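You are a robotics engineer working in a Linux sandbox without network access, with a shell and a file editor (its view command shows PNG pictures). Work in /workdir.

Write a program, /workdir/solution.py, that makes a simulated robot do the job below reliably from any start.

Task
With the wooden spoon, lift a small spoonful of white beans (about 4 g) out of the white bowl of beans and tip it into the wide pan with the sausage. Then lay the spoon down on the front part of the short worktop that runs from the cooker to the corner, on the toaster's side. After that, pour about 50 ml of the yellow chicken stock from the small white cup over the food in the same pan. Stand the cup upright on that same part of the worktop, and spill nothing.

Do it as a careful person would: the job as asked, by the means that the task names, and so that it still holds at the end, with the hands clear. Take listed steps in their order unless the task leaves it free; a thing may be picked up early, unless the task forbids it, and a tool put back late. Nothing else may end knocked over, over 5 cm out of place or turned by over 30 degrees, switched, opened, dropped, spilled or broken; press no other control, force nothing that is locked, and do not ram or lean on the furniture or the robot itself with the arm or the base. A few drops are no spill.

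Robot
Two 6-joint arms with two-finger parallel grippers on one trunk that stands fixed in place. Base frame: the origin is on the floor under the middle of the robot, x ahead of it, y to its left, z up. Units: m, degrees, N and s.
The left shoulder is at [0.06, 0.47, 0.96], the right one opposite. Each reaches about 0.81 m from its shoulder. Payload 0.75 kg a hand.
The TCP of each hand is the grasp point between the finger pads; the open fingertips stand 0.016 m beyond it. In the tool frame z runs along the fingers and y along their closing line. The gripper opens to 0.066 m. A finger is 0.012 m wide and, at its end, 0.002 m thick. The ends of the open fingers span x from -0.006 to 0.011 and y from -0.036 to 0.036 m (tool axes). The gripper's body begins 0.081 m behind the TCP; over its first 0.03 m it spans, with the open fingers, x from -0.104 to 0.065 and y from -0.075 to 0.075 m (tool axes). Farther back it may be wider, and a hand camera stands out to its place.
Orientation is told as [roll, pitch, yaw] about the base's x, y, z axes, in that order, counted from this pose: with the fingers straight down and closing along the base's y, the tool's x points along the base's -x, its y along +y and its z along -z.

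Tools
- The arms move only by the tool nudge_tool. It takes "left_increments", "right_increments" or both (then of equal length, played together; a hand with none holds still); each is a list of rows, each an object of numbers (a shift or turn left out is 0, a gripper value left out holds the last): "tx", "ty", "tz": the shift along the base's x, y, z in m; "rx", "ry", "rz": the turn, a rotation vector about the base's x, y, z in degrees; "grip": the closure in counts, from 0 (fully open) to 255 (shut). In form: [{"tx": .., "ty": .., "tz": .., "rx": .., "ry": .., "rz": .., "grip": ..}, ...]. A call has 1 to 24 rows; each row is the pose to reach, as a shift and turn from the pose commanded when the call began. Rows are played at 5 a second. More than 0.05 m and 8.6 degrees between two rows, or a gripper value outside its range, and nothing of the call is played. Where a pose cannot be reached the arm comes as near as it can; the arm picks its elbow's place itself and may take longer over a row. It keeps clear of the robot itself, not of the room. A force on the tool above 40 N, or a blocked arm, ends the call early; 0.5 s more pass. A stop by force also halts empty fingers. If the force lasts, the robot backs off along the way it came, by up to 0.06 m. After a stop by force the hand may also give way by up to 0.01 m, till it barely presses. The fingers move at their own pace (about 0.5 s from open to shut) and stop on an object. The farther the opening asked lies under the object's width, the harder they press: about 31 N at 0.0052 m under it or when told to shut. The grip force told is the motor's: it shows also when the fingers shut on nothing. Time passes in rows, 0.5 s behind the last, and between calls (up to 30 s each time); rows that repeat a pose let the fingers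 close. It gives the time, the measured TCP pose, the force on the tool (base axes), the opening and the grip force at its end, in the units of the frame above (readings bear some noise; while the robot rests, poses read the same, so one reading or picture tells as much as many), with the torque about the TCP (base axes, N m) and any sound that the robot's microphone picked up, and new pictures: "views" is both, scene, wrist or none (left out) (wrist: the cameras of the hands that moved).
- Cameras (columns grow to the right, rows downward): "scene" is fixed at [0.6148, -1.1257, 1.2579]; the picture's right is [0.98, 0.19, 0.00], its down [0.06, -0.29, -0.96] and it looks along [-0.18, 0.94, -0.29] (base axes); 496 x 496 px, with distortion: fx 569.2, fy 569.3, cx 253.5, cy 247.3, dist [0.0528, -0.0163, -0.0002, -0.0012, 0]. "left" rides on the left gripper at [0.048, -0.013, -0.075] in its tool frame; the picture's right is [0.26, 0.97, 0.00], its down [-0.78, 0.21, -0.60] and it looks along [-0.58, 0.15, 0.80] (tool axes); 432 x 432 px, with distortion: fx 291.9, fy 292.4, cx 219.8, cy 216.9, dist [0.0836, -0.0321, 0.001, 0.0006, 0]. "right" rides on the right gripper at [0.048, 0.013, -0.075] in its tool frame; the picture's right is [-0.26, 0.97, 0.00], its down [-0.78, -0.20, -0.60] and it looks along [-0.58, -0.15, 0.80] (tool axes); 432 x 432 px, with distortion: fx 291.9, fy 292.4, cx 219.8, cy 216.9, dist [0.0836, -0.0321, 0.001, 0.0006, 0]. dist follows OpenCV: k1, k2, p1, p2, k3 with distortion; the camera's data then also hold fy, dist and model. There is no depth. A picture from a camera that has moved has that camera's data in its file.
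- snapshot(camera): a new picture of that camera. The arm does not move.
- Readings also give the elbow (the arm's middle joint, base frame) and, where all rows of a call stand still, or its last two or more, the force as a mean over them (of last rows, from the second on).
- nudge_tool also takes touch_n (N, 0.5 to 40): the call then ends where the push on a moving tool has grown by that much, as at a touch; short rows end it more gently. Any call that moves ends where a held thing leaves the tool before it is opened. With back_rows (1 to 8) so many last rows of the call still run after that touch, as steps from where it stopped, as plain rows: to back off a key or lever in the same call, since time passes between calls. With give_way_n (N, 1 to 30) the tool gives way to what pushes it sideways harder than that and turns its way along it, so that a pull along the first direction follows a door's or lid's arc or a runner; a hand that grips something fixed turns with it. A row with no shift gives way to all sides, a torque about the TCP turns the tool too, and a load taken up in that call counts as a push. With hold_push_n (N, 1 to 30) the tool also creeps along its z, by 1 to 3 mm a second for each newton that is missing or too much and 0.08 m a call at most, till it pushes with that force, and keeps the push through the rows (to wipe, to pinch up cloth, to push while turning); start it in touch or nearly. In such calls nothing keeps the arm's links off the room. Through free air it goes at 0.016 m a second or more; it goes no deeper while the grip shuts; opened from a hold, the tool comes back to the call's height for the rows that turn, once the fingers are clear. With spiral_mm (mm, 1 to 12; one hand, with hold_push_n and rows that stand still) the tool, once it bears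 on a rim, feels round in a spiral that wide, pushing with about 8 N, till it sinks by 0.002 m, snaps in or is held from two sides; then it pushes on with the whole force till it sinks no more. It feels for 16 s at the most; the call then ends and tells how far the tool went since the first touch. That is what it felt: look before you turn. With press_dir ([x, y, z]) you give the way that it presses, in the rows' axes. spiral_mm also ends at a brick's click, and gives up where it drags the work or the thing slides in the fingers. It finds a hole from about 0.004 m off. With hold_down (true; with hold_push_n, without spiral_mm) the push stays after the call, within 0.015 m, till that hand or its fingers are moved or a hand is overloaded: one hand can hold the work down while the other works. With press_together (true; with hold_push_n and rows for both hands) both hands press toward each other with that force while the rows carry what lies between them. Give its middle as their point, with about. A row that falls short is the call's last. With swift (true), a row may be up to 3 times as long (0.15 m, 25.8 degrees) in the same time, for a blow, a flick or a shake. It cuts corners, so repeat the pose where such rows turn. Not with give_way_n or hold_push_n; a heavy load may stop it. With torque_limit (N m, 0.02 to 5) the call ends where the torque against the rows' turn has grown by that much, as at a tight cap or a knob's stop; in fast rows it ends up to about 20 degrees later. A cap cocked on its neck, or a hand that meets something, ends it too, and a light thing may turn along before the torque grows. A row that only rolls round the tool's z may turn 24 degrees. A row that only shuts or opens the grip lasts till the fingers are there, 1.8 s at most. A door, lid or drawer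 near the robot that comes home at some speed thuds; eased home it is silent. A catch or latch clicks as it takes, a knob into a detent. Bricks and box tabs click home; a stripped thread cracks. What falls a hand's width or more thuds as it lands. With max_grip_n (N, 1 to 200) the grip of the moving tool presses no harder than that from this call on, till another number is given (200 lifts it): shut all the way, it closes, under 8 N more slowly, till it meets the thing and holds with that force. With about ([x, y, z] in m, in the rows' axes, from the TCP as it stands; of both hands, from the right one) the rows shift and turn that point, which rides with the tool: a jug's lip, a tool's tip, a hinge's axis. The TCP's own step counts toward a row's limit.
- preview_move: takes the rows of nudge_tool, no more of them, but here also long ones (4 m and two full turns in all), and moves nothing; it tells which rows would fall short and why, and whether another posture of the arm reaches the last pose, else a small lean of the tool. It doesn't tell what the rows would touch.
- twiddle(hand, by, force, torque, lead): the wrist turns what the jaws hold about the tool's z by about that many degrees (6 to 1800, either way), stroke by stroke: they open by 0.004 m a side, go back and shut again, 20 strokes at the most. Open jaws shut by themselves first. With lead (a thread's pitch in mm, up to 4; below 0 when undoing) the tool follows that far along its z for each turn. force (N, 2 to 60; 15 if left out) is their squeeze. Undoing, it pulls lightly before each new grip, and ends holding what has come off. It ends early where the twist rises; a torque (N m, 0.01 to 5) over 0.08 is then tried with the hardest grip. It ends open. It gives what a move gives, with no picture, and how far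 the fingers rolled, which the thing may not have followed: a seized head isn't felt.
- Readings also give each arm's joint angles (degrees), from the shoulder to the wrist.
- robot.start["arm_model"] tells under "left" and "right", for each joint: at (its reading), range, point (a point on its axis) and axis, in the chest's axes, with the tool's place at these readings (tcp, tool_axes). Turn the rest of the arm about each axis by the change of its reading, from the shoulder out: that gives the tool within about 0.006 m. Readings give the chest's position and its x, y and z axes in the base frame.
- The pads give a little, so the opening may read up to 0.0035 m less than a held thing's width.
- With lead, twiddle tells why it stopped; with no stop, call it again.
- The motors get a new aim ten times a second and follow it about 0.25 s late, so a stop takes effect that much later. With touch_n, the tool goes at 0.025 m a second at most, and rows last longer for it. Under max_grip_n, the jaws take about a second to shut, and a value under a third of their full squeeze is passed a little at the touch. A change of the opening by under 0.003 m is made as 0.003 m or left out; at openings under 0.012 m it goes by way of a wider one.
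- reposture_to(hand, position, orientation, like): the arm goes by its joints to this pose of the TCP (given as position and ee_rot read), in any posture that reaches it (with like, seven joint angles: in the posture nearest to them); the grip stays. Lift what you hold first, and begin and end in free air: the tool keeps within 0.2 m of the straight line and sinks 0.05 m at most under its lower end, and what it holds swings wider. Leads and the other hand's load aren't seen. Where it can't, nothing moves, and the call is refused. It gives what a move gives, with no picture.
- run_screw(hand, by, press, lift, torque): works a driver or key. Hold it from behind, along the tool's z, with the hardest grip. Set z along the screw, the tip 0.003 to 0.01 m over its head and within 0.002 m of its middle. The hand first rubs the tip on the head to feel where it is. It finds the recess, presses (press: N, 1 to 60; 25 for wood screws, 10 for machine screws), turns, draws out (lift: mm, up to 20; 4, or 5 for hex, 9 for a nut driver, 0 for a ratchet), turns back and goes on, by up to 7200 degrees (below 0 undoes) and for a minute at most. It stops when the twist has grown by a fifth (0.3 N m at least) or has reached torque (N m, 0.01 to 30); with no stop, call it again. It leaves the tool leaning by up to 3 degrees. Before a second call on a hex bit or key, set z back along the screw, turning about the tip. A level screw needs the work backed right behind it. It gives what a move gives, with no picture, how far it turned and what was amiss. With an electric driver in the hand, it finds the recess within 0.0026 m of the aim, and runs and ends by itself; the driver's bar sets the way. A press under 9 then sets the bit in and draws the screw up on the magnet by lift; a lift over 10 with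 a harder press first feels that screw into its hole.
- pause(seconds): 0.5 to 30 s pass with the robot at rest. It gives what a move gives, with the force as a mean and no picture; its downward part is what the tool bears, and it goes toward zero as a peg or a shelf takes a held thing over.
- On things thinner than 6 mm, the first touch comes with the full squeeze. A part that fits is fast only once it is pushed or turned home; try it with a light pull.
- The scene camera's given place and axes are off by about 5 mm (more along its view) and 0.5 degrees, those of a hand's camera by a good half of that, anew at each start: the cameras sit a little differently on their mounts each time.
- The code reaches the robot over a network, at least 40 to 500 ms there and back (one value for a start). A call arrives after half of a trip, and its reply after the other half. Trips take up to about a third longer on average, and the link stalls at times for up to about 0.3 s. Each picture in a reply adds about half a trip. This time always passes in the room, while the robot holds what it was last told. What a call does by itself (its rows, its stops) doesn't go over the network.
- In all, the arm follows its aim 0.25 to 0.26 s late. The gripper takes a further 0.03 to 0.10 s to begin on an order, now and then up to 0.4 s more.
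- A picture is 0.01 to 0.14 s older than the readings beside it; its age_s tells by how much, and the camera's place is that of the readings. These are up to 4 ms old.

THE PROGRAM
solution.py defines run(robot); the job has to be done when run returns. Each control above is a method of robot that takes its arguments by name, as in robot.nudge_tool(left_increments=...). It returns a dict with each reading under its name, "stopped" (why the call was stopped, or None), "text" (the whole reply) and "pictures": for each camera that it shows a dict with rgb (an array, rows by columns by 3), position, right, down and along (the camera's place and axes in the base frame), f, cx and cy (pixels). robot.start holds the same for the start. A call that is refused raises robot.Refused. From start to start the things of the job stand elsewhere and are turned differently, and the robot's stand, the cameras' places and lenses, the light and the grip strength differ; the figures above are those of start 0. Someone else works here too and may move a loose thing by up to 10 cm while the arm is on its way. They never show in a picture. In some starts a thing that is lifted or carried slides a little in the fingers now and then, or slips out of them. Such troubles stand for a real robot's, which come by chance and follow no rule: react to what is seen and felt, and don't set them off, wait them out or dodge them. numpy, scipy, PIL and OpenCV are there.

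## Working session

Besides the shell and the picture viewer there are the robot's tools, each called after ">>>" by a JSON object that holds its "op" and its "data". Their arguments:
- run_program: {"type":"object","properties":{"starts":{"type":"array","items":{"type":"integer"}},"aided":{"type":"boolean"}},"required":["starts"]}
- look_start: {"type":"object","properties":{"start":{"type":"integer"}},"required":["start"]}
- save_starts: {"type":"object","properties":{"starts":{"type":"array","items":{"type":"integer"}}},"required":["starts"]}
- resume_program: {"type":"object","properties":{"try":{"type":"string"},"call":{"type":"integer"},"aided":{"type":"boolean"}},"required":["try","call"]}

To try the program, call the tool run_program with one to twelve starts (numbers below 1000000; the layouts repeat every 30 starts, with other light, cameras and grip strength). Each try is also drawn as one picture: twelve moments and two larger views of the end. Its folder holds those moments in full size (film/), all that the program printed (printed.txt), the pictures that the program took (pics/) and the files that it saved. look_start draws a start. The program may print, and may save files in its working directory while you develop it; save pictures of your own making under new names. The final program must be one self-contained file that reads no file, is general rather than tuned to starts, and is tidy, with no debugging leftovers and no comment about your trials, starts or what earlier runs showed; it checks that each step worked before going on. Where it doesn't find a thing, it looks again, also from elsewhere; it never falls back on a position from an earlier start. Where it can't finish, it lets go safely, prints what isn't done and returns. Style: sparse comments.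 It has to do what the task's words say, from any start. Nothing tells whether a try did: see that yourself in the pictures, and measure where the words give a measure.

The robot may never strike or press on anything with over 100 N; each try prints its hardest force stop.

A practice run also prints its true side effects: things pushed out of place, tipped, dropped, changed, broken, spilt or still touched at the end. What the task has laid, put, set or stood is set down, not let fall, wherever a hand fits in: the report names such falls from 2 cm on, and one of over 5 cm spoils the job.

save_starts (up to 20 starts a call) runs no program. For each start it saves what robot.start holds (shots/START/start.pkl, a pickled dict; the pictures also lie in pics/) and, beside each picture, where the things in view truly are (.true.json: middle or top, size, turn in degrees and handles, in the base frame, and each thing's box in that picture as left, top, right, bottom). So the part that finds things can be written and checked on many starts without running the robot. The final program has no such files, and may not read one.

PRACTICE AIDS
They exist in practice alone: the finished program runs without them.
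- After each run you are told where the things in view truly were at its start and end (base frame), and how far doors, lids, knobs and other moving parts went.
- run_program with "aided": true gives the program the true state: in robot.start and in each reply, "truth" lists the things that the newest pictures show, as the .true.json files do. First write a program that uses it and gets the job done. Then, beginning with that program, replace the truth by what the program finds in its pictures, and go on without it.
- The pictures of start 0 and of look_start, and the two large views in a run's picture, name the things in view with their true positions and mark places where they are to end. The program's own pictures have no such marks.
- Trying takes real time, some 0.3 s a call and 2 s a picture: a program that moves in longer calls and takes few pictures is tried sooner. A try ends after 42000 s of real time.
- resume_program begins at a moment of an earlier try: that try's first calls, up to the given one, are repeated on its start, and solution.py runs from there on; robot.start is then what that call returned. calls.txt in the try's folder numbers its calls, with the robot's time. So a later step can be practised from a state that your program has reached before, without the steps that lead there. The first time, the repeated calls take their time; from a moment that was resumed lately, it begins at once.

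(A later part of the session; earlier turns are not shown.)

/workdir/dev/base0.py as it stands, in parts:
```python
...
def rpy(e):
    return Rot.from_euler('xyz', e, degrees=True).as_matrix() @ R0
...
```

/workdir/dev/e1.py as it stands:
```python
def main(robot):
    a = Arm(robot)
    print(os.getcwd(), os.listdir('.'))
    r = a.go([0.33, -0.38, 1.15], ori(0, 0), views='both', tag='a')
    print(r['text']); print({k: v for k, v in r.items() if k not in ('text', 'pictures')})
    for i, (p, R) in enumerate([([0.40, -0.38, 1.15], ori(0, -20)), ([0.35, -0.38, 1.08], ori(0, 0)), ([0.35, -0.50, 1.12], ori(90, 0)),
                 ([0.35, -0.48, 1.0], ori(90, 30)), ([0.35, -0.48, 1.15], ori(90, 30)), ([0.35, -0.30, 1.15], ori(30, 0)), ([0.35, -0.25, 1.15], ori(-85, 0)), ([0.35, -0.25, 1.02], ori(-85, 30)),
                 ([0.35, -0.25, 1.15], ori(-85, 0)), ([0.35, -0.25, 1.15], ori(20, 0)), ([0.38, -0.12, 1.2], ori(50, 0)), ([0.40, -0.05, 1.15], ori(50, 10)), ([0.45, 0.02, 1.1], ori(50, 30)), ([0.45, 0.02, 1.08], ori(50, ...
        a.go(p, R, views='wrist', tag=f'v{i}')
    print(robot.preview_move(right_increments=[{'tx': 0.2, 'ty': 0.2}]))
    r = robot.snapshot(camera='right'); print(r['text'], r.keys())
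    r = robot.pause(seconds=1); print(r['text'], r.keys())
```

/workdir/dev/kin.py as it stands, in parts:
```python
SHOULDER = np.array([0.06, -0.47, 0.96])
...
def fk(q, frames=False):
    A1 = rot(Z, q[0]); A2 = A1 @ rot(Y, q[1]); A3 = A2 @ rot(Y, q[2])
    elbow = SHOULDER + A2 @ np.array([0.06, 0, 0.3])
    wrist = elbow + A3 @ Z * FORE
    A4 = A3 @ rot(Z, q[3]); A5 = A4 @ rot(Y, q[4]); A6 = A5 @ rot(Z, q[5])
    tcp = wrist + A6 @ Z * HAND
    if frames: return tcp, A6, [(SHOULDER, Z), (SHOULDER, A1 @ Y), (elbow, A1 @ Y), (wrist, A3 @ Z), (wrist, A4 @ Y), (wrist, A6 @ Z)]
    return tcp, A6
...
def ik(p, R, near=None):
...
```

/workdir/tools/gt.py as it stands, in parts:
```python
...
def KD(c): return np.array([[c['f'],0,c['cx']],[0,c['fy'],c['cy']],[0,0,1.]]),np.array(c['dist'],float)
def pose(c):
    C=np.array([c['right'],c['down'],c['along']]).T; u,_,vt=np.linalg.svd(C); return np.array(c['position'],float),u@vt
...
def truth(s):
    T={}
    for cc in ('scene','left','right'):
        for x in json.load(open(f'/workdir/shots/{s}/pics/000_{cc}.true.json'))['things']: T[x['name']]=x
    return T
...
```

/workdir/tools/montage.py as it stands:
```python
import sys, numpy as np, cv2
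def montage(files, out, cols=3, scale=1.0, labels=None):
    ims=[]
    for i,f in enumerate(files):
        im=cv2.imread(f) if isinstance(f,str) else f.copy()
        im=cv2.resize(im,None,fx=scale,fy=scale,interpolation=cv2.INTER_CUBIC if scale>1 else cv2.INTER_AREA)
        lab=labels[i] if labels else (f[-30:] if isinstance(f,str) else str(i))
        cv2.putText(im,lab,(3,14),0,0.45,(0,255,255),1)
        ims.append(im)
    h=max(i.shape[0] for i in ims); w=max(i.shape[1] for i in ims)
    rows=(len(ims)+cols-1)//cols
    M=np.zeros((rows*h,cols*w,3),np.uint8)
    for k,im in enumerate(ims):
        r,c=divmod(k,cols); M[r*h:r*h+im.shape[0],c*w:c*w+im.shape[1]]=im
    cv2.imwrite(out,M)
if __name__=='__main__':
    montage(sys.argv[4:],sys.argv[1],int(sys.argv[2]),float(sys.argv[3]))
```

View /workdir/view/a.png

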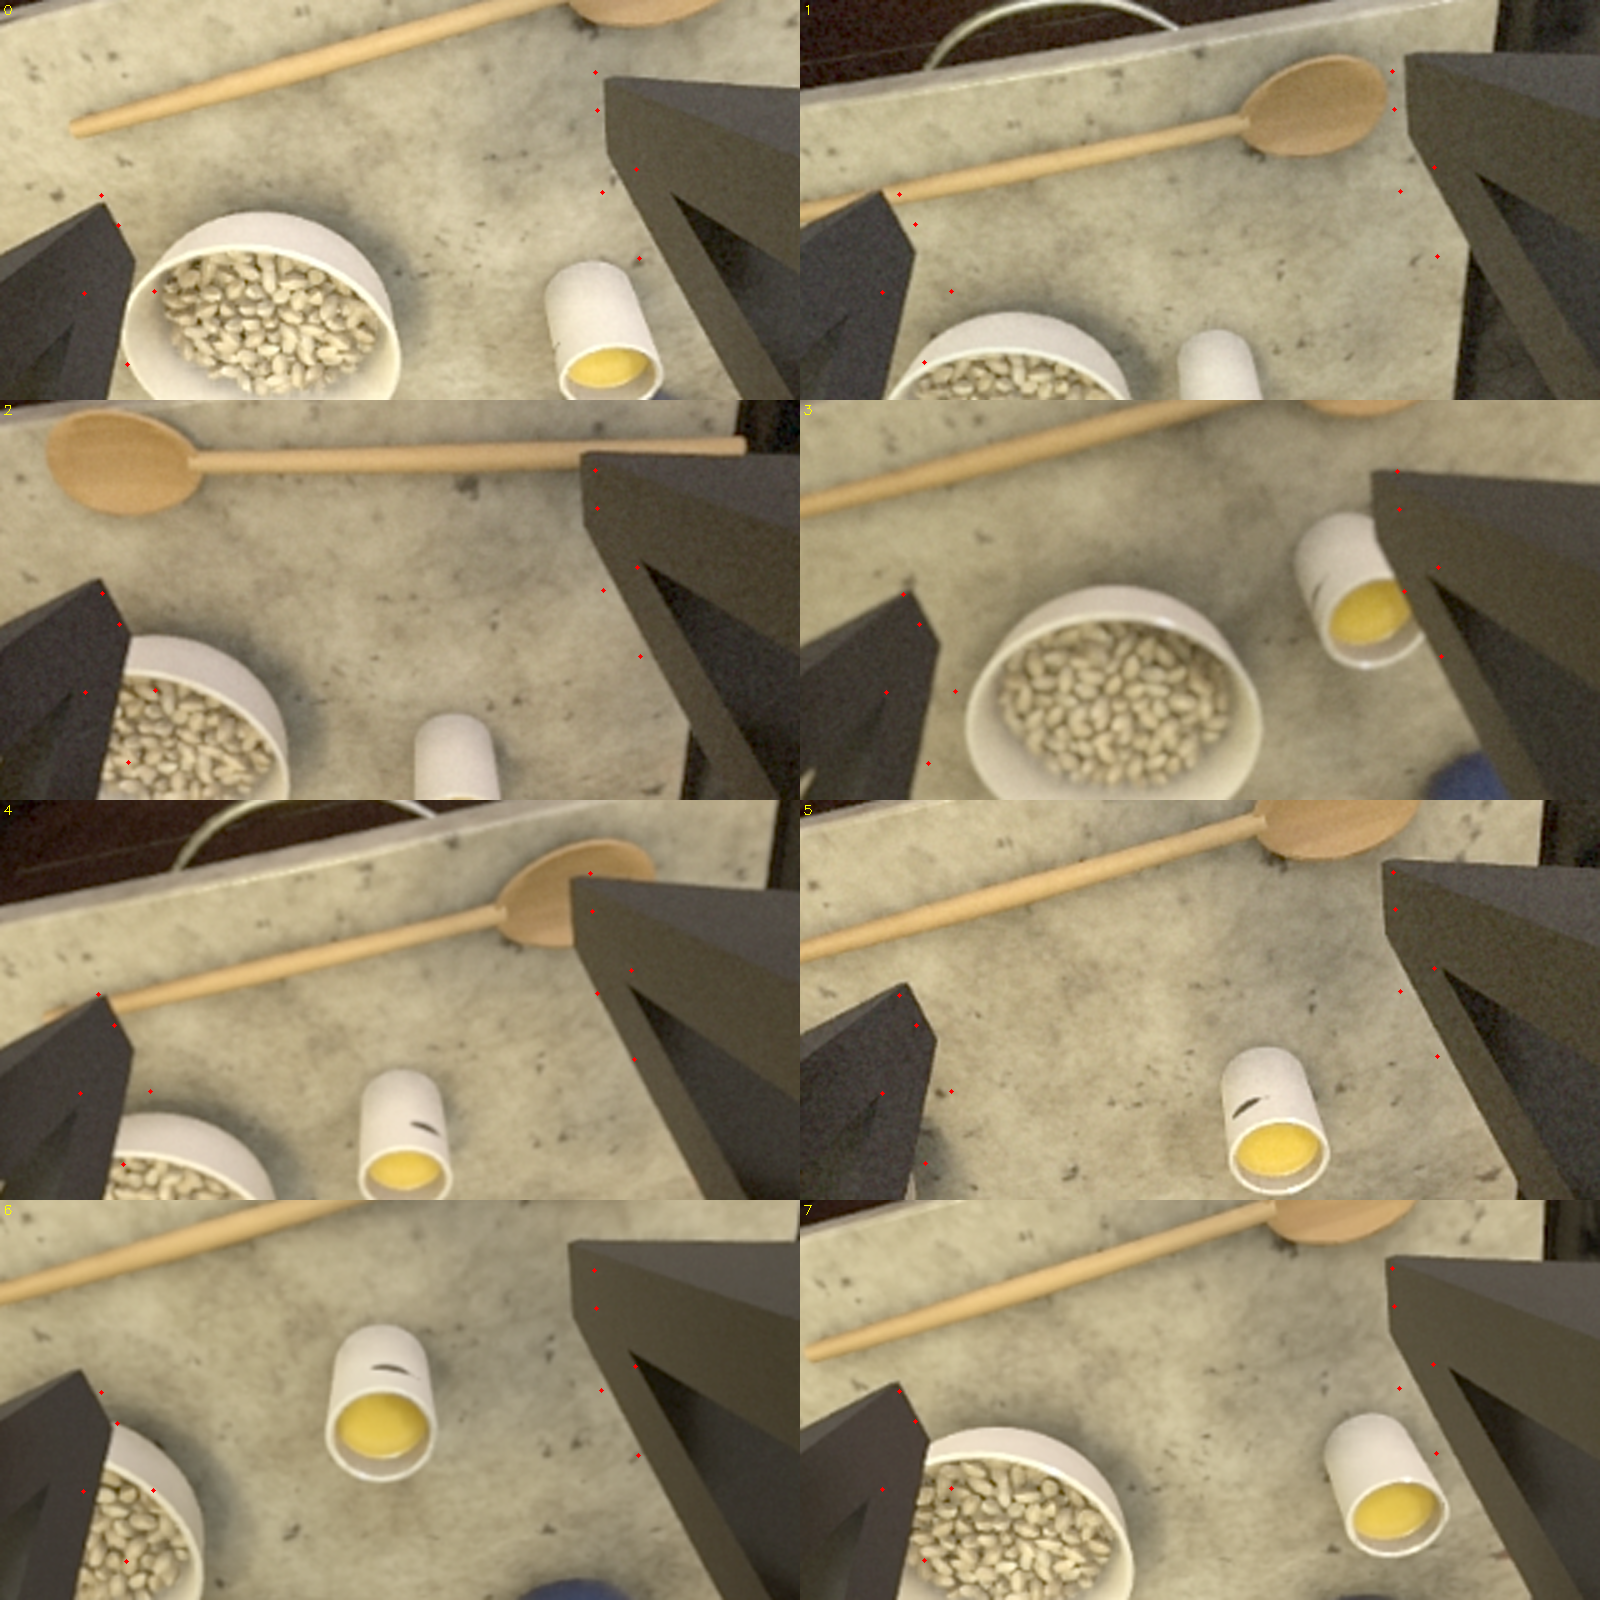

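```bash
cd /workdir
cat > /tmp/t.py <<'E'
exec(open('dev/base0.py').read()); exec(open('dev/kin.py').read())
np.set_printoptions(suppress=True,linewidth=200,precision=2)
def grav(q):
    tcp,R,J=fk(q,True); w=J[3][0]; e=J[2][0]
    ms=[(0.8,(SHOULDER+e)/2,2),(0.7,(e+w)/2,3),(0.9,w+R@np.array([-0.01,0,0.07]),6)]
    return np.array([sum(np.cross(c-o,[0,0,-9.81*m])@a for m,c,k in ms if k>j) for j,(o,a) in enumerate(J)])
for s in (3,16,22,9):
    L=pickle.load(open(f'runs/005_start{s}/log.pkl','rb')); E=[];S=[];G=[]
    for (t0,r0),(t1,r1) in zip(L[1:],L[2:]):
        qc=ik(r1['cp'],r1['cR']); q=ik(np.array(r1['right_position']),rpy(r1['right_ee_rot']))
        w=Rot.from_matrix(r0['cR']@r1['cR'].T).as_rotvec(); qb=ik(r1['cp']+(r0['cp']-r1['cp'])*.1,Rot.from_rotvec(w*.1).as_matrix()@r1['cR'])
        E.append(q-qc); S.append(np.clip((qc-qb)/0.7,-1,1)); G.append(grav(q))
    E,S,G=map(np.array,(E,S,G)); o=f'{s}'
    for j in range(6):
        A=np.c_[S[:,j],G[:,j]-G[:,j].mean()*(j in(1,2)),np.ones(len(S))]; x=np.linalg.lstsq(A,E[:,j],rcond=None)[0]; o+=f' |{x} {np.std(E[:,j]-A@x):.2f}'
    print(o)
print(np.c_[E,S])
E
python3 /tmp/t.py
```

```text
3 |[ 0.13  0.   -0.16] 0.60 |[-0.89  0.08  0.32] 0.45 |[-0.55  0.53  0.26] 0.35 |[-0.36 -2.44  0.05] 0.43 |[-0.28 -0.22  0.24] 0.42 |[-0.15  7.22 -0.15] 0.50
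16 |[-0.03  0.   -0.51] 0.55 |[-0.43 -0.07  0.36] 0.65 |[-0.78  2.12 -0.08] 0.94 |[-0.25 -1.01  0.19] 0.40 |[-0.76 -3.43  0.83] 0.68 |[-0.24  0.66 -0.42] 0.53
22 |[-0.09  0.   -0.48] 0.72 |[-0.79  0.14  0.62] 0.72 |[-0.61  2.53 -0.19] 0.68 |[-0.27 -1.59  0.17] 0.59 |[-0.4  -1.38  0.86] 0.72 |[-0.3   7.98 -0.43] 0.56
9 |[ 0.1   0.   -0.04] 0.45 |[-0.64  0.11  0.34] 0.43 |[-0.45 -0.26  0.18] 0.41 |[-0.27 -2.01 -0.04] 0.44 |[-0.18  1.49  0.24] 0.41 |[-0.1   2.53 -0.05] 0.34
[[-0.28 -0.37 -0.22  0.91  0.44 -0.13 -1.    0.94  1.   -1.   -1.   -1.  ]
 [-0.46 -0.43  0.97  0.18 -0.44 -0.32  0.33  1.   -1.    1.    1.    1.  ]
 [ 0.31  0.42 -0.2  -0.47  0.67  0.26  1.   -1.    1.   -1.   -1.    1.  ]
 [-0.76 -0.39  0.99  0.78 -0.07 -0.26 -1.    1.   -1.   -1.    1.   -1.  ]
 [-0.59  0.6  -0.34  0.47  0.68 -0.87 -0.72 -1.    1.   -0.97 -0.23  1.  ]
 [-0.23 -0.73  1.33  0.21 -0.68 -0.27  1.    1.   -1.   -0.68  1.    1.  ]
 [-0.48  1.04 -0.18  0.16 -0.   -0.12 -1.   -0.42  1.    1.    0.89 -1.  ]
 [ 0.47 -0.52  0.73 -0.39 -0.07  0.3   1.    1.   -1.   -1.    1.    1.  ]
 [ 0.42  0.28  0.03 -0.56  0.58 -0.12 -0.4   1.   -1.    0.6   1.    1.  ]
 [ 0.18  0.02 -0.06 -0.45 -0.02  0.15  1.    0.4   0.97 -0.97  0.72 -1.  ]
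 [ 0.52  1.11 -0.4  -0.44  0.34  0.54  1.   -1.    1.   -0.78  1.   -1.  ]
 [-0.55  0.44 -0.1   0.64  0.56 -0.06 -1.    1.   -1.   -1.    1.   -1.  ]
 [-0.12 -0.57  0.72  0.04  0.33 -0.19  1.    1.   -1.   -0.88 -1.    1.  ]
 [-0.95  0.12 -0.47  1.09 -0.04 -0.71  1.   -1.    1.   -1.    1.   -1.  ]
 [-0.02 -0.57  0.7   0.28 -0.13 -0.16 -0.73  1.   -1.    1.    1.    1.  ]
 [-0.16 -0.66  1.69  0.5  -0.99  0.24 -1.    1.   -1.    0.34  1.   -1.  ]
 [-0.07  0.36 -0.45 -0.08  0.65  0.05  1.   -1.    1.   -1.   -1.    1.  ]
 [ 0.21 -0.04  0.09 -0.6   0.1  -0.08  1.    1.   -1.   -0.35  1.    1.  ]
 [ 0.37  1.24 -0.26 -0.31  0.94 -0.07  0.17  0.01  0.97 -1.   -0.34  1.  ]
 [ 0.59  0.43 -0.09 -0.99  1.1   0.01 -1.    1.   -1.    1.    1.    1.  ]
 [ 0.7   1.43 -0.31 -0.79  0.05  0.81 -1.   -1.    1.    1.    0.85 -1.  ]
 [ 0.27 -0.27  0.65 -0.44 -0.11  0.03  1.    1.   -1.   -1.    1.   -1.  ]]
```

```bash
cd /workdir; cat > /tmp/t.py <<'E'
import sys; sys.path.insert(0,'tools')
from gt import *
from scipy.ndimage import map_coordinates
exec(open('dev/base0.py').read()); exec(open('dev/kin.py').read())
np.set_printoptions(suppress=True,linewidth=200,precision=2)
def edge(L,a,b,side,rad=14):
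    a,b=np.array(a,float),np.array(b,float)
    for r in (rad,4,3):
        d=(b-a)/np.linalg.norm(b-a); n=side*np.array([d[1],-d[0]]); t=np.linspace(0,1,25); s=np.arange(-r,r+.01,.25)
        P=a+t[:,None,None]*(b-a)+s[None,:,None]*n
        v=map_coordinates(L,[P[...,1],P[...,0]],order=1); g=np.gradient(v,axis=1); k=g.argmax(1); w=g.max(1)
        f=least_squares(lambda x:(x[0]+(x[1]-x[0])*t-s[k]),[np.median(s[k])]*2,loss='cauchy',f_scale=.5).x
        a,b=a+f[0]*n,b+f[1]*n
    return np.cross([*a,1],[*b,1])
def meet(l,m): x=np.cross(l,m); return x[:2]/x[2]
out=[]
for s in range(40):
    d=pickle.load(open(f'shots/{s}/start.pkl','rb')); c=d['pictures']['right']; L=cv2.GaussianBlur(np.minimum(c['rgb'].mean(2),110).astype(np.float32),(0,0),.7)
    l1=edge(L,(70,205),(105,187),1); l3=edge(L,(131,215),(122,260),1); A0=meet(l1,l3)
    r1=edge(L,(335,127),(370,129),1); r3=edge(L,(330,177),(355,222),-1)
    r2=edge(L,(317,134),(318,149),-1); A=meet(r1,r2); B=meet(r2,r3)
    l2=edge(L,A0+[-13,15],A0+[-9,23],1,8)
    out.append([*meet(l1,l2),*meet(l2,l3),*meet(l3,[0,1,-260]),*meet(l1,[1,0,-70]),*A,*B,*meet(r3,[0,1,-222]),*meet(r1,[1,0,-370])])
out=np.array(out); med=np.median(out,0); print(med.reshape(-1,2)); print(np.median(abs(out-med),0)*1.48)
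p,C=pose(c); R=rpy(d['right_ee_rot']); m=np.array([0.0497,0.0126,-0.0728]); M=R.T@C; K,D=KD(c)
for i,u in enumerate(med.reshape(-1,2)):
    r=M@np.r_[cv2.undistortPoints(u[None,None],K,D)[0,0],1]; y=0.033*(1 if i>=4 else -1)
    print(i,(m+r*(y-m[1])/r[1])*1000,(m+r*(0.016-m[2])/r[2])*1000,(m+r*(0.011-m[0])/r[0])*1000)
E
python3 /tmp/t.py
```

```text
[[120.72 176.84]
 [133.87 201.15]
 [121.45 260.  ]
 [ 70.   204.05]
 [313.8  126.17]
 [314.85 157.54]
 [349.48 222.  ]
 [370.   130.47]]
[5.29 5.87 4.68 5.55 5.33 0.   0.   8.82 6.3  6.24 6.85 7.18 8.58 0.   0.   7.67]
0 [ 10.7  -33.    16.48] [ 10.91 -32.75  16.  ] [ 11.   -32.65  15.79]
1 [  0.33 -33.    16.57] [  0.64 -32.71  16.  ] [ 11.   -23.14  -2.75]
2 [ -4.81 -33.    -8.38] [-25.44 -50.25  16.  ] [ 11.   -19.77 -27.06]
3 [ 19.79 -33.   -13.09] [  5.22 -55.22  16.  ] [ 11.   -46.41   4.46]
4 [ 9.88 33.   20.42] [11.77 32.03 16.  ] [11.   32.43 17.8 ]
5 [-2.02 33.   21.94] [ 1.23 31.72 16.  ] [11.   27.87 -1.9 ]
6 [ -4.19  33.   -11.97] [-28.97  42.38  16.  ] [ 11.    27.25 -29.11]
7 [ 24.57  33.   -21.9 ] [ 5.87 48.19 16.  ] [11.   44.02  5.6 ]
```

```bash
cd /workdir; mkdir -p src; cat > src/10_core.py <<'E'
"""Spoon beans into the pan, pour stock over them, and put spoon and cup back on the worktop.

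The right arm does the job. It first calibrates its joints on the worktop's speckle, so that
everything after is measured by the hand camera and planned in one consistent frame.
"""
import cv2
import numpy as np
from scipy.ndimage import map_coordinates
from scipy.optimize import brentq, least_squares
from scipy.spatial.transform import Rotation

X, Y, Z = np.eye(3)
DOWN = np.diag([-1.0, 1.0, -1.0])

SHOULDER = np.array([0.06, -0.47, 0.96])
UPPER_ARM, CRANK, FOREARM, HAND = 0.3059, 11.31, 0.3, 0.2
JOINT_LOW = np.array([-172, -100, 24, -172, -102, -172.0])
JOINT_HIGH = np.array([172, 68, 175, 172, 123, 172.0])

TOP = 0.914


class Trouble(Exception):
    """A step did not work."""


def unit(v):
    v = np.asarray(v, float)
    return v / np.linalg.norm(v, axis=-1, keepdims=True)


def turn(axis, degrees):
    return Rotation.from_rotvec(np.radians(degrees) * unit(axis)).as_matrix()


def spin(rotvec):
    return Rotation.from_rotvec(rotvec, degrees=True).as_matrix()


def rotvec(R):
    return Rotation.from_matrix(R).as_rotvec(degrees=True)


def level(heading):
    return np.array([np.cos(np.radians(heading)), np.sin(np.radians(heading)), 0.0])


def bearing(v):
    return np.degrees(np.arctan2(v[1], v[0]))


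def at_height(p, z):
    return np.array([p[0], p[1], z])


def aim(heading, lean=0.0, roll=0.0):
    """Tool axes with the camera facing the heading and the fingers leaning that way."""
    return turn(Z, heading) @ turn(X, roll) @ turn(Y, -lean) @ DOWN


def ring(centre, radius, n=72, axes=np.eye(3), ahead=0.0):
    t = np.arange(n) * 2 * np.pi / n + ahead
    return centre + radius * (np.outer(np.cos(t), axes[:, 0]) + np.outer(np.sin(t), axes[:, 1]))


# ---------------------------------------------------------------- kinematics

def forward(q):
    upper = turn(Z, q[0]) @ turn(Y, q[1])
    fore = upper @ turn(Y, q[2])
    R = fore @ Rotation.from_euler('ZYZ', q[3:], degrees=True).as_matrix()
    return SHOULDER + upper @ turn(Y, CRANK) @ Z * UPPER_ARM + fore @ Z * FOREARM + R @ Z * HAND, R


def inverse(p, R):
    w = p - R[:, 2] * HAND - SHOULDER
    c = np.clip((w @ w - UPPER_ARM ** 2 - FOREARM ** 2) / (2 * UPPER_ARM * FOREARM), -1, 1)
    bend = np.arccos(c)
    rise = np.arctan2(np.hypot(w[0], w[1]), w[2]) - np.arctan2(FOREARM * np.sin(bend), UPPER_ARM + FOREARM * c)
    q = [bearing(w), np.degrees(rise) - CRANK, np.degrees(bend) + CRANK]
    M = (turn(Z, q[0]) @ turn(Y, q[1] + q[2])).T @ R
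    return np.r_[q, np.degrees([np.arctan2(M[1, 2], M[0, 2]), np.arccos(np.clip(M[2, 2], -1, 1)),
                                np.arctan2(M[2, 1], -M[2, 0])])]


class Model:
    """How the hand and its camera truly lie against the motors' readings."""

    # joints 2 to 6 (degrees), camera tilt (degrees), tool shift and height of the stand (m)
    SPREAD = np.array([0.6, 0.8, 3.0, 1.2, 3.0, 0.3, 0.3, 0.004, 0.003, 0.005, 0.008])

    def __init__(self, x=np.zeros(11), camera_shift=np.zeros(3)):
        self.x, self.camera_shift = x, camera_shift
        self.offsets, self.camera_tilt = np.r_[0, x[:5]], spin([x[5], x[6], 0])
        self.tool_shift, self.lift = x[7:10], x[10] * Z

    def true(self, p, R):
        p, R = forward(inverse(p, R) + self.offsets)
        return p + R @ self.tool_shift + self.lift, R

    def joints(self, p, R):
        return inverse(p - R @ self.tool_shift - self.lift, R) - self.offsets

    def reaches(self, p, R):
        q = self.joints(p, R)
        return bool((q > JOINT_LOW).all() and (q < JOINT_HIGH).all())


def read_pose(reply):
    R = Rotation.from_euler('xyz', reply['right_ee_rot'], degrees=True).as_matrix() @ DOWN
    return np.array(reply['right_position'], float), R


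# ---------------------------------------------------------------- pictures

class Picture:
    """A picture of the right hand's camera, placed in the room by the model."""

    def __init__(self, reply, model):
        self.lens = lens = reply['pictures']['right']
        self.rgb = np.asarray(lens['rgb'], np.float32)
        self.read = p, R = read_pose(reply)
        self.width = reply['right_width']
        axes = Rotation.from_matrix(np.array([lens['right'], lens['down'], lens['along']]).T).as_matrix()
        self.mount = R.T @ (np.asarray(lens['position']) - p), R.T @ axes
        self.place(model)

    def place(self, model, slip=np.zeros(6)):
        p, R = model.true(*self.read)
        self.hand = p, R = p + slip[:3], spin(slip[3:]) @ R
        self.eye = p + R @ (self.mount[0] + model.camera_shift)
        self.axes = R @ model.camera_tilt @ self.mount[1]

    def from_tool(self, points):
        return self.hand[0] + np.asarray(points) @ self.hand[1].T

    def to_tool(self, points):
        return (np.asarray(points) - self.hand[0]) @ self.hand[1]

    def project(self, points):
        v = (np.asarray(points) - self.eye) @ self.axes
        depth = np.maximum(v[..., 2], 1e-4)
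        x, y = v[..., 0] / depth, v[..., 1] / depth
        k1, k2, p1, p2 = self.lens['dist'][:4]
        r2 = np.minimum(x * x + y * y, 2.0)
        g = 1 + k1 * r2 + k2 * r2 * r2
        u = self.lens['f'] * (x * g + 2 * p1 * x * y + p2 * (r2 + 2 * x * x)) + self.lens['cx']
        w = self.lens['fy'] * (y * g + p1 * (r2 + 2 * y * y) + 2 * p2 * x * y) + self.lens['cy']
        return np.clip(np.stack([u, w], -1), -5000, 5000)

    def rays(self, pixels):
        lens = self.lens
        K = np.array([[lens['f'], 0, lens['cx']], [0, lens['fy'], lens['cy']], [0, 0, 1.0]])
        xy = cv2.undistortPoints(np.asarray(pixels, float).reshape(-1, 1, 2), K, np.asarray(lens['dist'], float))
        return np.c_[xy[:, 0], np.ones(len(xy))] @ self.axes.T

    def on_plane(self, pixels, z):
        rays = self.rays(pixels)
        return self.eye + rays * ((z - self.eye[2]) / np.minimum(rays[:, 2], -1e-3))[:, None]

    def sample(self, image, points):
        return cv2.remap(np.asarray(image, np.float32), self.project(points).astype(np.float32), None, cv2.INTER_LINEAR)

    def colours(self, tint, blur=0.8):
        """Brightness, redness and yellowness, the last two as log ratios against the worktop's tint."""
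        r, g, b = np.moveaxis(cv2.GaussianBlur(self.rgb, (0, 0), blur) + 6, 2, 0)
        return (r + g + b) / 3 - 6, np.log(r / g) - tint[0], np.log(g / b) - tint[1]

    def tint(self):
        light, red, yellow = self.colours((0, 0))
        bright = light > 0.6 * np.percentile(light, 95)
        return np.array([np.median(red[bright]), np.median(yellow[bright])])


class Grid:
    """A level raster over the room; rows run along y and columns along x."""

    def __init__(self, x0, x1, y0, y1, step):
        self.origin, self.step = np.array([x0, y0]), step
        self.xy = np.stack(np.meshgrid(np.arange(x0, x1, step), np.arange(y0, y1, step)), -1)

    def points(self, z):
        return np.dstack([self.xy, np.full(self.xy.shape[:2], z)])

    def place(self, cells, z):
        xy = self.origin + self.step * np.asarray(cells, float)
        return np.concatenate([xy, np.full(xy.shape[:-1] + (1,), z)], -1)


def shrink(mask, n):
    return cv2.erode(mask.astype(np.uint8), cv2.getStructuringElement(cv2.MORPH_ELLIPSE, (n, n))) > 0


def grow(mask, n):
    return cv2.dilate(mask.astype(np.uint8), cv2.getStructuringElement(cv2.MORPH_ELLIPSE, (n, n))) > 0


def blobs(mask, least):
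    """Masks of the connected parts with at least so many cells, the largest first."""
    n, labels, stats, _ = cv2.connectedComponentsWithStats(mask.astype(np.uint8))
    order = sorted(range(1, n), key=lambda i: -stats[i, cv2.CC_STAT_AREA])
    return [labels == i for i in order if stats[i, cv2.CC_STAT_AREA] >= least]


def cells(mask):
    return np.argwhere(mask)[:, ::-1].astype(float)


def fit_outline(image, outline, x, spread, reaches, least, usable=None):
    """Adjust x till outline(x) lies on the image's edges.

    outline(x) gives pixels on the edge and pixels a little farther along it, with the higher values on the
    left of that way. Returns x and, for each point, whether an edge of at least that slope was met there.
    """
    start = x = np.asarray(x, float)
    for reach in reaches:
        on, ahead = outline(x)
        way = unit(ahead - on + 1e-9)
        normal = np.stack([way[:, 1], -way[:, 0]], 1)
        steps = np.arange(-reach, reach + 0.01, 0.25)
        probes = on[:, None] + steps[:, None] * normal[:, None]
        slope = 4 * np.gradient(map_coordinates(image, [probes[..., 1], probes[..., 0]], order=1, cval=np.nan), axis=1)
        slope = cv2.GaussianBlur(np.nan_to_num(slope), (7, 1), 1.5)
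        best = (slope * (1 - 0.4 * (steps / reach) ** 2)).argmax(1)
        found = on + steps[best, None] * normal
        good = (slope[np.arange(len(on)), best] > least) & (best > 0) & (best < len(steps) - 1)
        if usable is not None:
            good &= map_coordinates(usable.astype(np.uint8), [found[:, 1], found[:, 0]], order=0) > 0

        def misses(v):
            return ((outline(v)[0] - found) * normal).sum(1)

        x = least_squares(lambda v: np.r_[misses(v)[good], 0.5 * (v - start) / spread], x, x_scale=spread,
                          loss='soft_l1' if reach > 5 else 'cauchy', f_scale=max(0.5, reach / 8)).x
    return x, good & (np.abs(misses(x)) < 1.2)


# ---------------------------------------------------------------- calibration

WORKTOP = Grid(0.22, 0.78, -0.85, -0.05, 0.00125)
PATCH = 13


def speckle(picture, tint):
    """The worktop's texture as seen from straight above, and where it is visible."""
    light, red, yellow = picture.colours(tint, 1.0)
    stone = (light > 45) & (np.abs(red) < 0.08) & (np.abs(yellow) < 0.12)
    stone = shrink(grow(stone, 5), 9)
    points = WORKTOP.points(TOP)
    sight = points - picture.eye
    near = (sight ** 2).sum(2) / np.abs(sight[..., 2]) < 0.9
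    seen = ((picture.sample(stone, points) > 0.99) & near).astype(np.float32)
    texture = picture.sample(np.log(picture.rgb.mean(2) + 6), points)
    texture -= cv2.GaussianBlur(texture * seen, (0, 0), 6) / (cv2.GaussianBlur(seen, (0, 0), 6) + 1e-6)
    return cv2.GaussianBlur(texture * seen, (0, 0), 0.9) * seen, seen


def match_speckle(a, b, reach):
    """Cells of two speckle maps that show the same spot."""
    size, edge = 2 * PATCH + 1, PATCH + reach
    both = (cv2.blur(a[1], (size, size)) > 0.85) & (cv2.blur(b[1], (size, size)) > (0.85 if reach < 10 else 0.3))
    pairs = []
    for row in range(edge, both.shape[0] - edge, 11):
        for col in range(edge, both.shape[1] - edge, 11):
            if not both[row, col]:
                continue
            score = cv2.matchTemplate(b[0][row - edge:row + edge + 1, col - edge:col + edge + 1],
                                      a[0][row - PATCH:row + PATCH + 1, col - PATCH:col + PATCH + 1],
                                      cv2.TM_CCOEFF_NORMED)
            _, peak, _, (i, j) = cv2.minMaxLoc(score)
            if peak > 0.55 and 0 < i < 2 * reach and 0 < j < 2 * reach:
                fine = [0.5 * (lo - hi) / (lo - 2 * peak + hi - 1e-9) for lo, hi in
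                        ((score[j, i - 1], score[j, i + 1]), (score[j - 1, i], score[j + 1, i]))]
                pairs.append((col, row, col + i - reach + fine[0], row + j - reach + fine[1]))
    pairs = np.array(pairs, float).reshape(-1, 4)
    if len(pairs) < 14:
        return pairs[:0]
    _, agree = cv2.findHomography(pairs[:, :2], pairs[:, 2:], cv2.RANSAC, 1.5 if reach > 10 else 0.7)
    return pairs[agree[:, 0] > 0] if agree is not None and agree.sum() >= 14 else pairs[:0]


def calibrate_joints(pictures, tint, model):
    """Fit the model so that all pictures agree on the worktop; also tells how many pictures took part."""
    spread = np.r_[Model.SPREAD, np.tile([0.0004] * 3 + [0.08] * 3, len(pictures))]
    x = np.r_[model.x, np.zeros(6 * len(pictures))] / spread

    def place_all(v):
        placed = Model((v * spread)[:11], model.camera_shift)
        for picture, slip in zip(pictures, (v * spread)[11:].reshape(-1, 6)):
            picture.place(placed, slip)
        return placed

    for reach in (36, 8, 4):
        place_all(x)
        maps = [speckle(picture, tint) for picture in pictures]
        links = []
        for i in range(len(pictures)):
            for j in range(max(0, i - 2) if reach > 10 else 0, i):
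                pairs = match_speckle(maps[i], maps[j], reach)
                if len(pairs):
                    pairs = pairs[::len(pairs) // 40 + 1]
                    links.append([(k, (WORKTOP.place(c, TOP) - pictures[k].eye) @ pictures[k].axes)
                                  for k, c in ((i, pairs[:, :2]), (j, pairs[:, 2:]))])
        if not links:
            return model, 0

        def spots(k, rays):
            rays = rays @ pictures[k].axes.T
            return pictures[k].eye[:2] + rays[:, :2] * (TOP - pictures[k].eye[2]) / rays[:, 2:]

        def misfit(v):
            place_all(v)
            gaps = np.concatenate([(spots(*a) - spots(*b)).ravel() for a, b in links]) / 0.0004
            return np.r_[gaps / (1 + gaps ** 2 / 4) ** 0.25, v]

        x = least_squares(misfit, x, max_nfev=12).x
    return place_all(x), len({k for link in links for k, _ in link})


def calibrate_fingers(pictures, model):
    """Find the camera's place against the open fingertips, which stay dark in every picture."""
    picture = pictures[-1]
    image = np.mean([np.minimum(p.rgb.mean(2), 100) for p in pictures], 0)
    image = cv2.GaussianBlur(image.astype(np.float32), (0, 0), 0.8)
    half = picture.width / 2 - 0.0005
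    corners = np.array([[0.011, half + 0.0125, 0.005], [0.011, half, 0.016], [0.001, half, 0.016],
                        [-0.0048, half, -0.010]])
    t = np.linspace(0.15, 0.85, 10)[:, None]
    sides = [(a, b) for c in (corners[::-1], corners * [1, -1, 1]) for a, b in zip(c, c[1:])]
    on, ahead = (np.vstack([a + (b - a) * (t + d) for a, b in sides]) for d in (0, 0.01))

    def outline(shift):
        return picture.project(picture.from_tool(on - shift)), picture.project(picture.from_tool(ahead - shift))

    shift, good = fit_outline(image, outline, np.zeros(3), np.full(3, 0.004), (22, 10, 4, 3), 3.0)
    print('fingers', np.round(shift * 1000, 1), good.mean())  #D
    if good.mean() < 0.5:
        return model
    x = model.x.copy()
    x[7:10] -= shift
    return Model(x, model.camera_shift + shift)
E
cat > /tmp/t.py <<'E'
import sys,pickle,time; sys.path.insert(0,'tools')
exec(open('src/10_core.py').read())
np.set_printoptions(suppress=True,linewidth=200,precision=2)
ref,V=pickle.load(open('tools/ref1.pkl','rb'))
for s in (3,16,22,9):
    U=[v for v in V if v['s']==s]; m=Model()
    pics=[Picture(v['r'],m) for v in U[:8]]; tint=pics[0].tint(); t=time.time()
    m,n=calibrate_joints(pics,tint,m); m=calibrate_fingers(pics,m)
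    print(s,n,m.x[:7],m.x[7:]*1000,round(time.time()-t,1))
    A=[];B=[];W=[]
    for v in U:
        if v['n']>45:
            P=Picture(v['r'],m); A.append(P.eye); B.append(v['p']); W.append(rotvec(v['C']@P.axes.T))
    A,B,W=map(np.array,(A,B,W)); yaw=W[:,2].mean(); D=B-(A-A.mean(0))@turn(Z,yaw).T-A.mean(0)
    print('   pos sd',D.std(0)*1000,'mean',D.mean(0)*1000,'rot sd',W.std(0),'mean',W.mean(0))
E
python3 /tmp/t.py
```

```text
fingers [-1.  -0.5  2.9] 0.8833333333333333
3 8 [-0.28  0.72 -5.49  0.44 -0.65  0.25  0.46] [-2.22 -0.24 -1.97  0.82] 5.1
   pos sd [0.95 1.77 0.68] mean [ 1.68 13.51 -3.1 ] rot sd [0.12 0.18 0.1 ] mean [-0.15 -0.13  1.32]
fingers [-4.2 -0.4  5.7] 0.8166666666666667
16 8 [-0.06  0.21  2.63 -1.07 -5.19  0.15  0.04] [-1.56  0.44 -1.13  1.05] 4.7
   pos sd [0.98 3.05 1.23] mean [-2.92 -3.09 -2.86] rot sd [0.17 0.15 0.13] mean [ 0.08 -0.13 -1.12]
fingers [-1.9  1.  -2.1] 0.8833333333333333
22 8 [ 0.05  0.15 -3.88  0.23 -5.36  0.16 -0.15] [-1.34 -0.18 -1.65  0.63] 4.9
   pos sd [0.92 2.66 1.36] mean [ 1.35 12.05 -2.67] rot sd [0.1  0.12 0.07] mean [-0.13 -0.19  0.91]
fingers [ 1.9  1.1 -5. ] 0.8666666666666667
9 8 [-0.01  0.09  2.49 -0.4   1.07 -0.1  -0.38] [-1.87  0.39 -1.44 -0.89] 5.1
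   pos sd [0.94 1.63 1.33] mean [ 0.11 -5.1  -1.06] rot sd [0.19 0.12 0.1 ] mean [ 0.16 -0.26 -1.02]
```

```bash
cd /workdir; cat > src/20_find.py <<'E'


# ---------------------------------------------------------------- finding things

SPOON_LENGTH, HEAD_LENGTH, HEAD_WIDTH = 0.326, 0.074, 0.052
HANDLE_HEIGHT, HEAD_HEIGHT = 0.007, 0.011
CUP_RADIUS, CUP_HEIGHT = 0.0248, 0.072
BOWL_RADIUS, BOWL_HEIGHT = 0.073, 0.072
CUP_SHAPE = ((CUP_RADIUS, 0.071), (0.024, 0.008), (0.021, 0.001))
BOWL_SHAPE = ((BOWL_RADIUS, 0.071), (0.070, 0.052), (0.064, 0.034), (0.052, 0.016))

COUNTER = Grid(0.2, 0.76, -0.8, -0.04, 0.001)
HOB = Grid(0.25, 0.85, -0.2, 0.4, 0.003)


def wood(picture, tint):
    light, red, yellow = picture.colours(tint)
    return (light > 30) & (red > 0.1) & (red < 0.42) & (yellow > 0.06) & (yellow < 0.65)


def stock(picture, tint):
    light, red, yellow = picture.colours(tint)
    return (light > 35) & (yellow > 0.6) & (yellow > 2.8 * red)


def find_spoon(picture, tint):
    """The middle of the spoon's head and the level direction from handle to head, or None."""
    mask = picture.sample(wood(picture, tint), COUNTER.points(TOP + HANDLE_HEIGHT)) > 0.5
    for blob in blobs(mask, 3000)[:4]:
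        head = blobs(grow(shrink(blob, 27), 27), 2300)
        if not head or head[0].sum() > 4000:
            continue
        handle = cells(blob & ~grow(head[0], 15))
        if len(handle) < 600:
            continue
        *way, x, y = cv2.fitLine(handle.astype(np.float32), cv2.DIST_HUBER, 0, 0.01, 0.01).ravel()
        straight = np.abs((handle - [x, y]) @ [way[1], -way[0]]) < 10
        anchor, way = COUNTER.place([x, y], TOP + HANDLE_HEIGHT), np.r_[way, 0.0]
        middle = COUNTER.place(cells(head[0]).mean(0), TOP + HANDLE_HEIGHT)
        middle = picture.on_plane(picture.project(middle), TOP + HEAD_HEIGHT)[0]
        way *= np.sign((middle - anchor) @ way)
        if straight.sum() > 600 and abs((middle - anchor) @ np.cross(Z, way)) < 0.008:
            return at_height(anchor + way * ((middle - anchor) @ way), TOP + HEAD_HEIGHT), way
    return None


def silhouette(picture, foot, shape):
    """The points that outline an upright round thing, counted from its foot, and points just ahead of them."""
    on = np.vstack([ring(Z * h, r) for r, h in shape])
    hull = on[cv2.convexHull(picture.project(foot + on).astype(np.float32), returnPoints=False)[::-1, 0]]
    hull = np.vstack([hull, hull[:1]])
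    run = np.r_[0, np.cumsum(np.linalg.norm(np.diff(picture.project(foot + hull), axis=0), axis=1))]
    along = np.linspace(0, run[-1], 90, endpoint=False)
    return [np.stack([np.interp(along + d, run, c) for c in hull.T], 1) for d in (0, 0.5)]


def fit_china(picture, guess, shape, search):
    """Where a white round thing stands near the guess, and the share of its outline that was seen."""
    image = np.log(cv2.GaussianBlur(picture.rgb[..., 2], (0, 0), 0.7) + 10)
    lit = shrink(picture.rgb.mean(2) > 0.3 * np.percentile(picture.rgb.mean(2), 90), 3)
    foot = at_height(guess, TOP)
    on, ahead = silhouette(picture, foot, shape)
    way = unit(picture.project(foot + ahead) - picture.project(foot + on) + 1e-9)
    inward = 1.5 * np.stack([way[:, 1], -way[:, 0]], 1)
    places = Grid(-search, search, -search, search, 0.0015).points(0).reshape(-1, 1, 3) + foot
    pixels = picture.project(places + on)
    inside, outside = (cv2.remap(image, (pixels + s * inward).astype(np.float32), None, cv2.INTER_LINEAR,
                                 borderMode=cv2.BORDER_REPLICATE) for s in (1, -1))
    foot = places[np.clip(inside - outside, -0.1, 0.3).mean(1).argmax(), 0]
    on, ahead = silhouette(picture, foot, shape)

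    def outline(xy):
        return picture.project(at_height(xy, TOP) + on), picture.project(at_height(xy, TOP) + ahead)

    xy, good = fit_outline(image, outline, foot[:2], np.full(2, 0.01), (4, 3), 0.04, lit)
    return at_height(xy, TOP), good.mean()


def find_cup(picture, tint):
    """The middle of the cup's foot, or None."""
    mask = picture.sample(stock(picture, tint), COUNTER.points(TOP + 0.05)) > 0.5
    fits = [fit_china(picture, COUNTER.place(cells(blob).mean(0), TOP), CUP_SHAPE, 0.03)
            for blob in blobs(shrink(mask, 5), 60)[:3]]
    foot, seen = max(fits, key=lambda fit: fit[1], default=(None, 0))
    return foot if seen > 0.5 else None


def find_bowl(picture, tint):
    """The middle of the bowl's foot, or None."""
    light, red, yellow = picture.colours(tint, 1.5)
    points = COUNTER.points(TOP + BOWL_HEIGHT - 0.01)[::3, ::3]
    bright = light > 0.55 * np.percentile(light, 95)
    china = picture.sample(bright & (yellow < -0.07), points)
    beans = picture.sample(bright & (yellow > 0.04) & (yellow < 0.35) & (red > -0.02) & (red < 0.12), points)
    radius = 0.003 * np.hypot(*np.mgrid[-26:27, -26:27])
    wall, middle = ((radius > 0.06) & (radius < 0.075)).astype(np.float32), (radius < 0.035).astype(np.float32)
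    score = (cv2.filter2D(china, -1, wall / wall.sum(), borderType=cv2.BORDER_CONSTANT)
             * (0.3 + cv2.filter2D(beans, -1, middle / middle.sum(), borderType=cv2.BORDER_CONSTANT)))
    foot, seen = fit_china(picture, points.reshape(-1, 3)[score.argmax()], BOWL_SHAPE, 0.03)
    return foot if seen > 0.45 and score.max() > 0.15 else None


def find_food(picture, tint):
    """The middle of the sausage in the pan, or None."""
    light, red, yellow = picture.colours(tint, 1.0)
    meat = (light > 45) & (red > 0.13) & (red < 0.55) & (yellow < 0.2)
    mask = picture.sample(meat, HOB.points(TOP + 0.03)) > 0.5
    for blob in blobs(shrink(grow(mask, 9), 13), 1500)[:1]:
        (x, y), radius = cv2.minEnclosingCircle(cells(blob).astype(np.float32))
        if 0.09 < radius * HOB.step < 0.16:
            return HOB.place([x, y], TOP + 0.03)
    return None
E
cat > tools/dev.py <<'E'
import sys,pickle,time,glob,json,os
sys.path.insert(0,'/workdir/tools')
for f in sorted(glob.glob('/workdir/src/*.py')): exec(compile(open(f).read(),f,'exec'))
from montage import montage
np.set_printoptions(suppress=True,linewidth=200,precision=2)
def bgr(P): return np.ascontiguousarray(P.rgb[...,::-1].astype(np.uint8))
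def dots(im,uv,col=(0,0,255),k=1,o=(0,0),r=1):
    for u in np.reshape(uv,(-1,2)): cv2.circle(im,tuple(np.round((u-o+.5)*k-.5).astype(int).tolist()),r,col,-1)
E
cat > /tmp/t.py <<'E'
exec(open('tools/dev.py').read())
import gt
ref,V=pickle.load(open('tools/ref1.pkl','rb'))
for s in (3,16,22,9):
    U=[v for v in V if v['s']==s and v['n']>45]; T=gt.truth(s); m=Model(); tint=Picture(U[0]['r'],m).tint(); E={'s':[],'c':[],'b':[]}
    for v in U:
        P=Picture(v['r'],m); P.eye,P.axes=v['p'],v['C']
        sp=find_spoon(P,tint); c=find_cup(P,tint); b=find_bowl(P,tint)
        t=T['wooden spoon']
        if sp: E['s'].append([*((sp[0]-t['centre']-level(t['yaw'])*.126)[:2]*1000),(bearing(sp[1])-t['yaw']+180)%360-180])
        if c is not None: E['c'].append((c-T['small white cup']['centre'])[:2]*1000)
        if b is not None: E['b'].append((b-T['bean bowl']['centre'])[:2]*1000)
    for k,e in E.items(): e=np.array(e); print(s,k,len(e),'/',len(U),'med',np.median(e,0),'sd',e.std(0),'max',abs(e-np.median(e,0)).max(0))
E
time python3 /tmp/t.py
```

```text
3 s 12 / 23 med [ 1.71 -1.72 -0.56] sd [1.33 2.94 0.87] max [4.5  8.04 3.01]
3 c 10 / 23 med [-1.11 -0.98] sd [0.58 0.64] max [1.36 1.42]
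3 b 14 / 23 med [-2.15  0.61] sd [1.81 1.67] max [5.57 4.56]
16 s 16 / 23 med [ 1.75 -1.81 -0.6 ] sd [0.51 3.24 0.36] max [1.39 9.99 1.13]
16 c 6 / 23 med [-0.99 -0.58] sd [0.43 0.57] max [0.57 0.99]
16 b 11 / 23 med [-2.68  0.5 ] sd [0.75 1.02] max [1.81 3.25]
22 s 19 / 23 med [ 0.89  1.14 -0.21] sd [0.91 0.91 0.55] max [3.09 2.8  2.02]
22 c 6 / 23 med [-1.22 -0.92] sd [0.55 0.78] max [0.75 1.41]
22 b 9 / 23 med [-2.43  1.06] sd [2.15 1.05] max [6.04 2.48]
9 s 17 / 20 med [ 1.47 -0.33 -0.73] sd [0.69 2.05 0.44] max [2.61 8.01 1.7 ]
9 c 18 / 20 med [-0.88  0.3 ] sd [0.47 0.67] max [1.01 1.83]
9 b 11 / 20 med [-2.61  1.02] sd [2.27 1.82] max [5.71 5.07]
real	0m11.551s
user	0m9.407s
sys	0m2.436s
```

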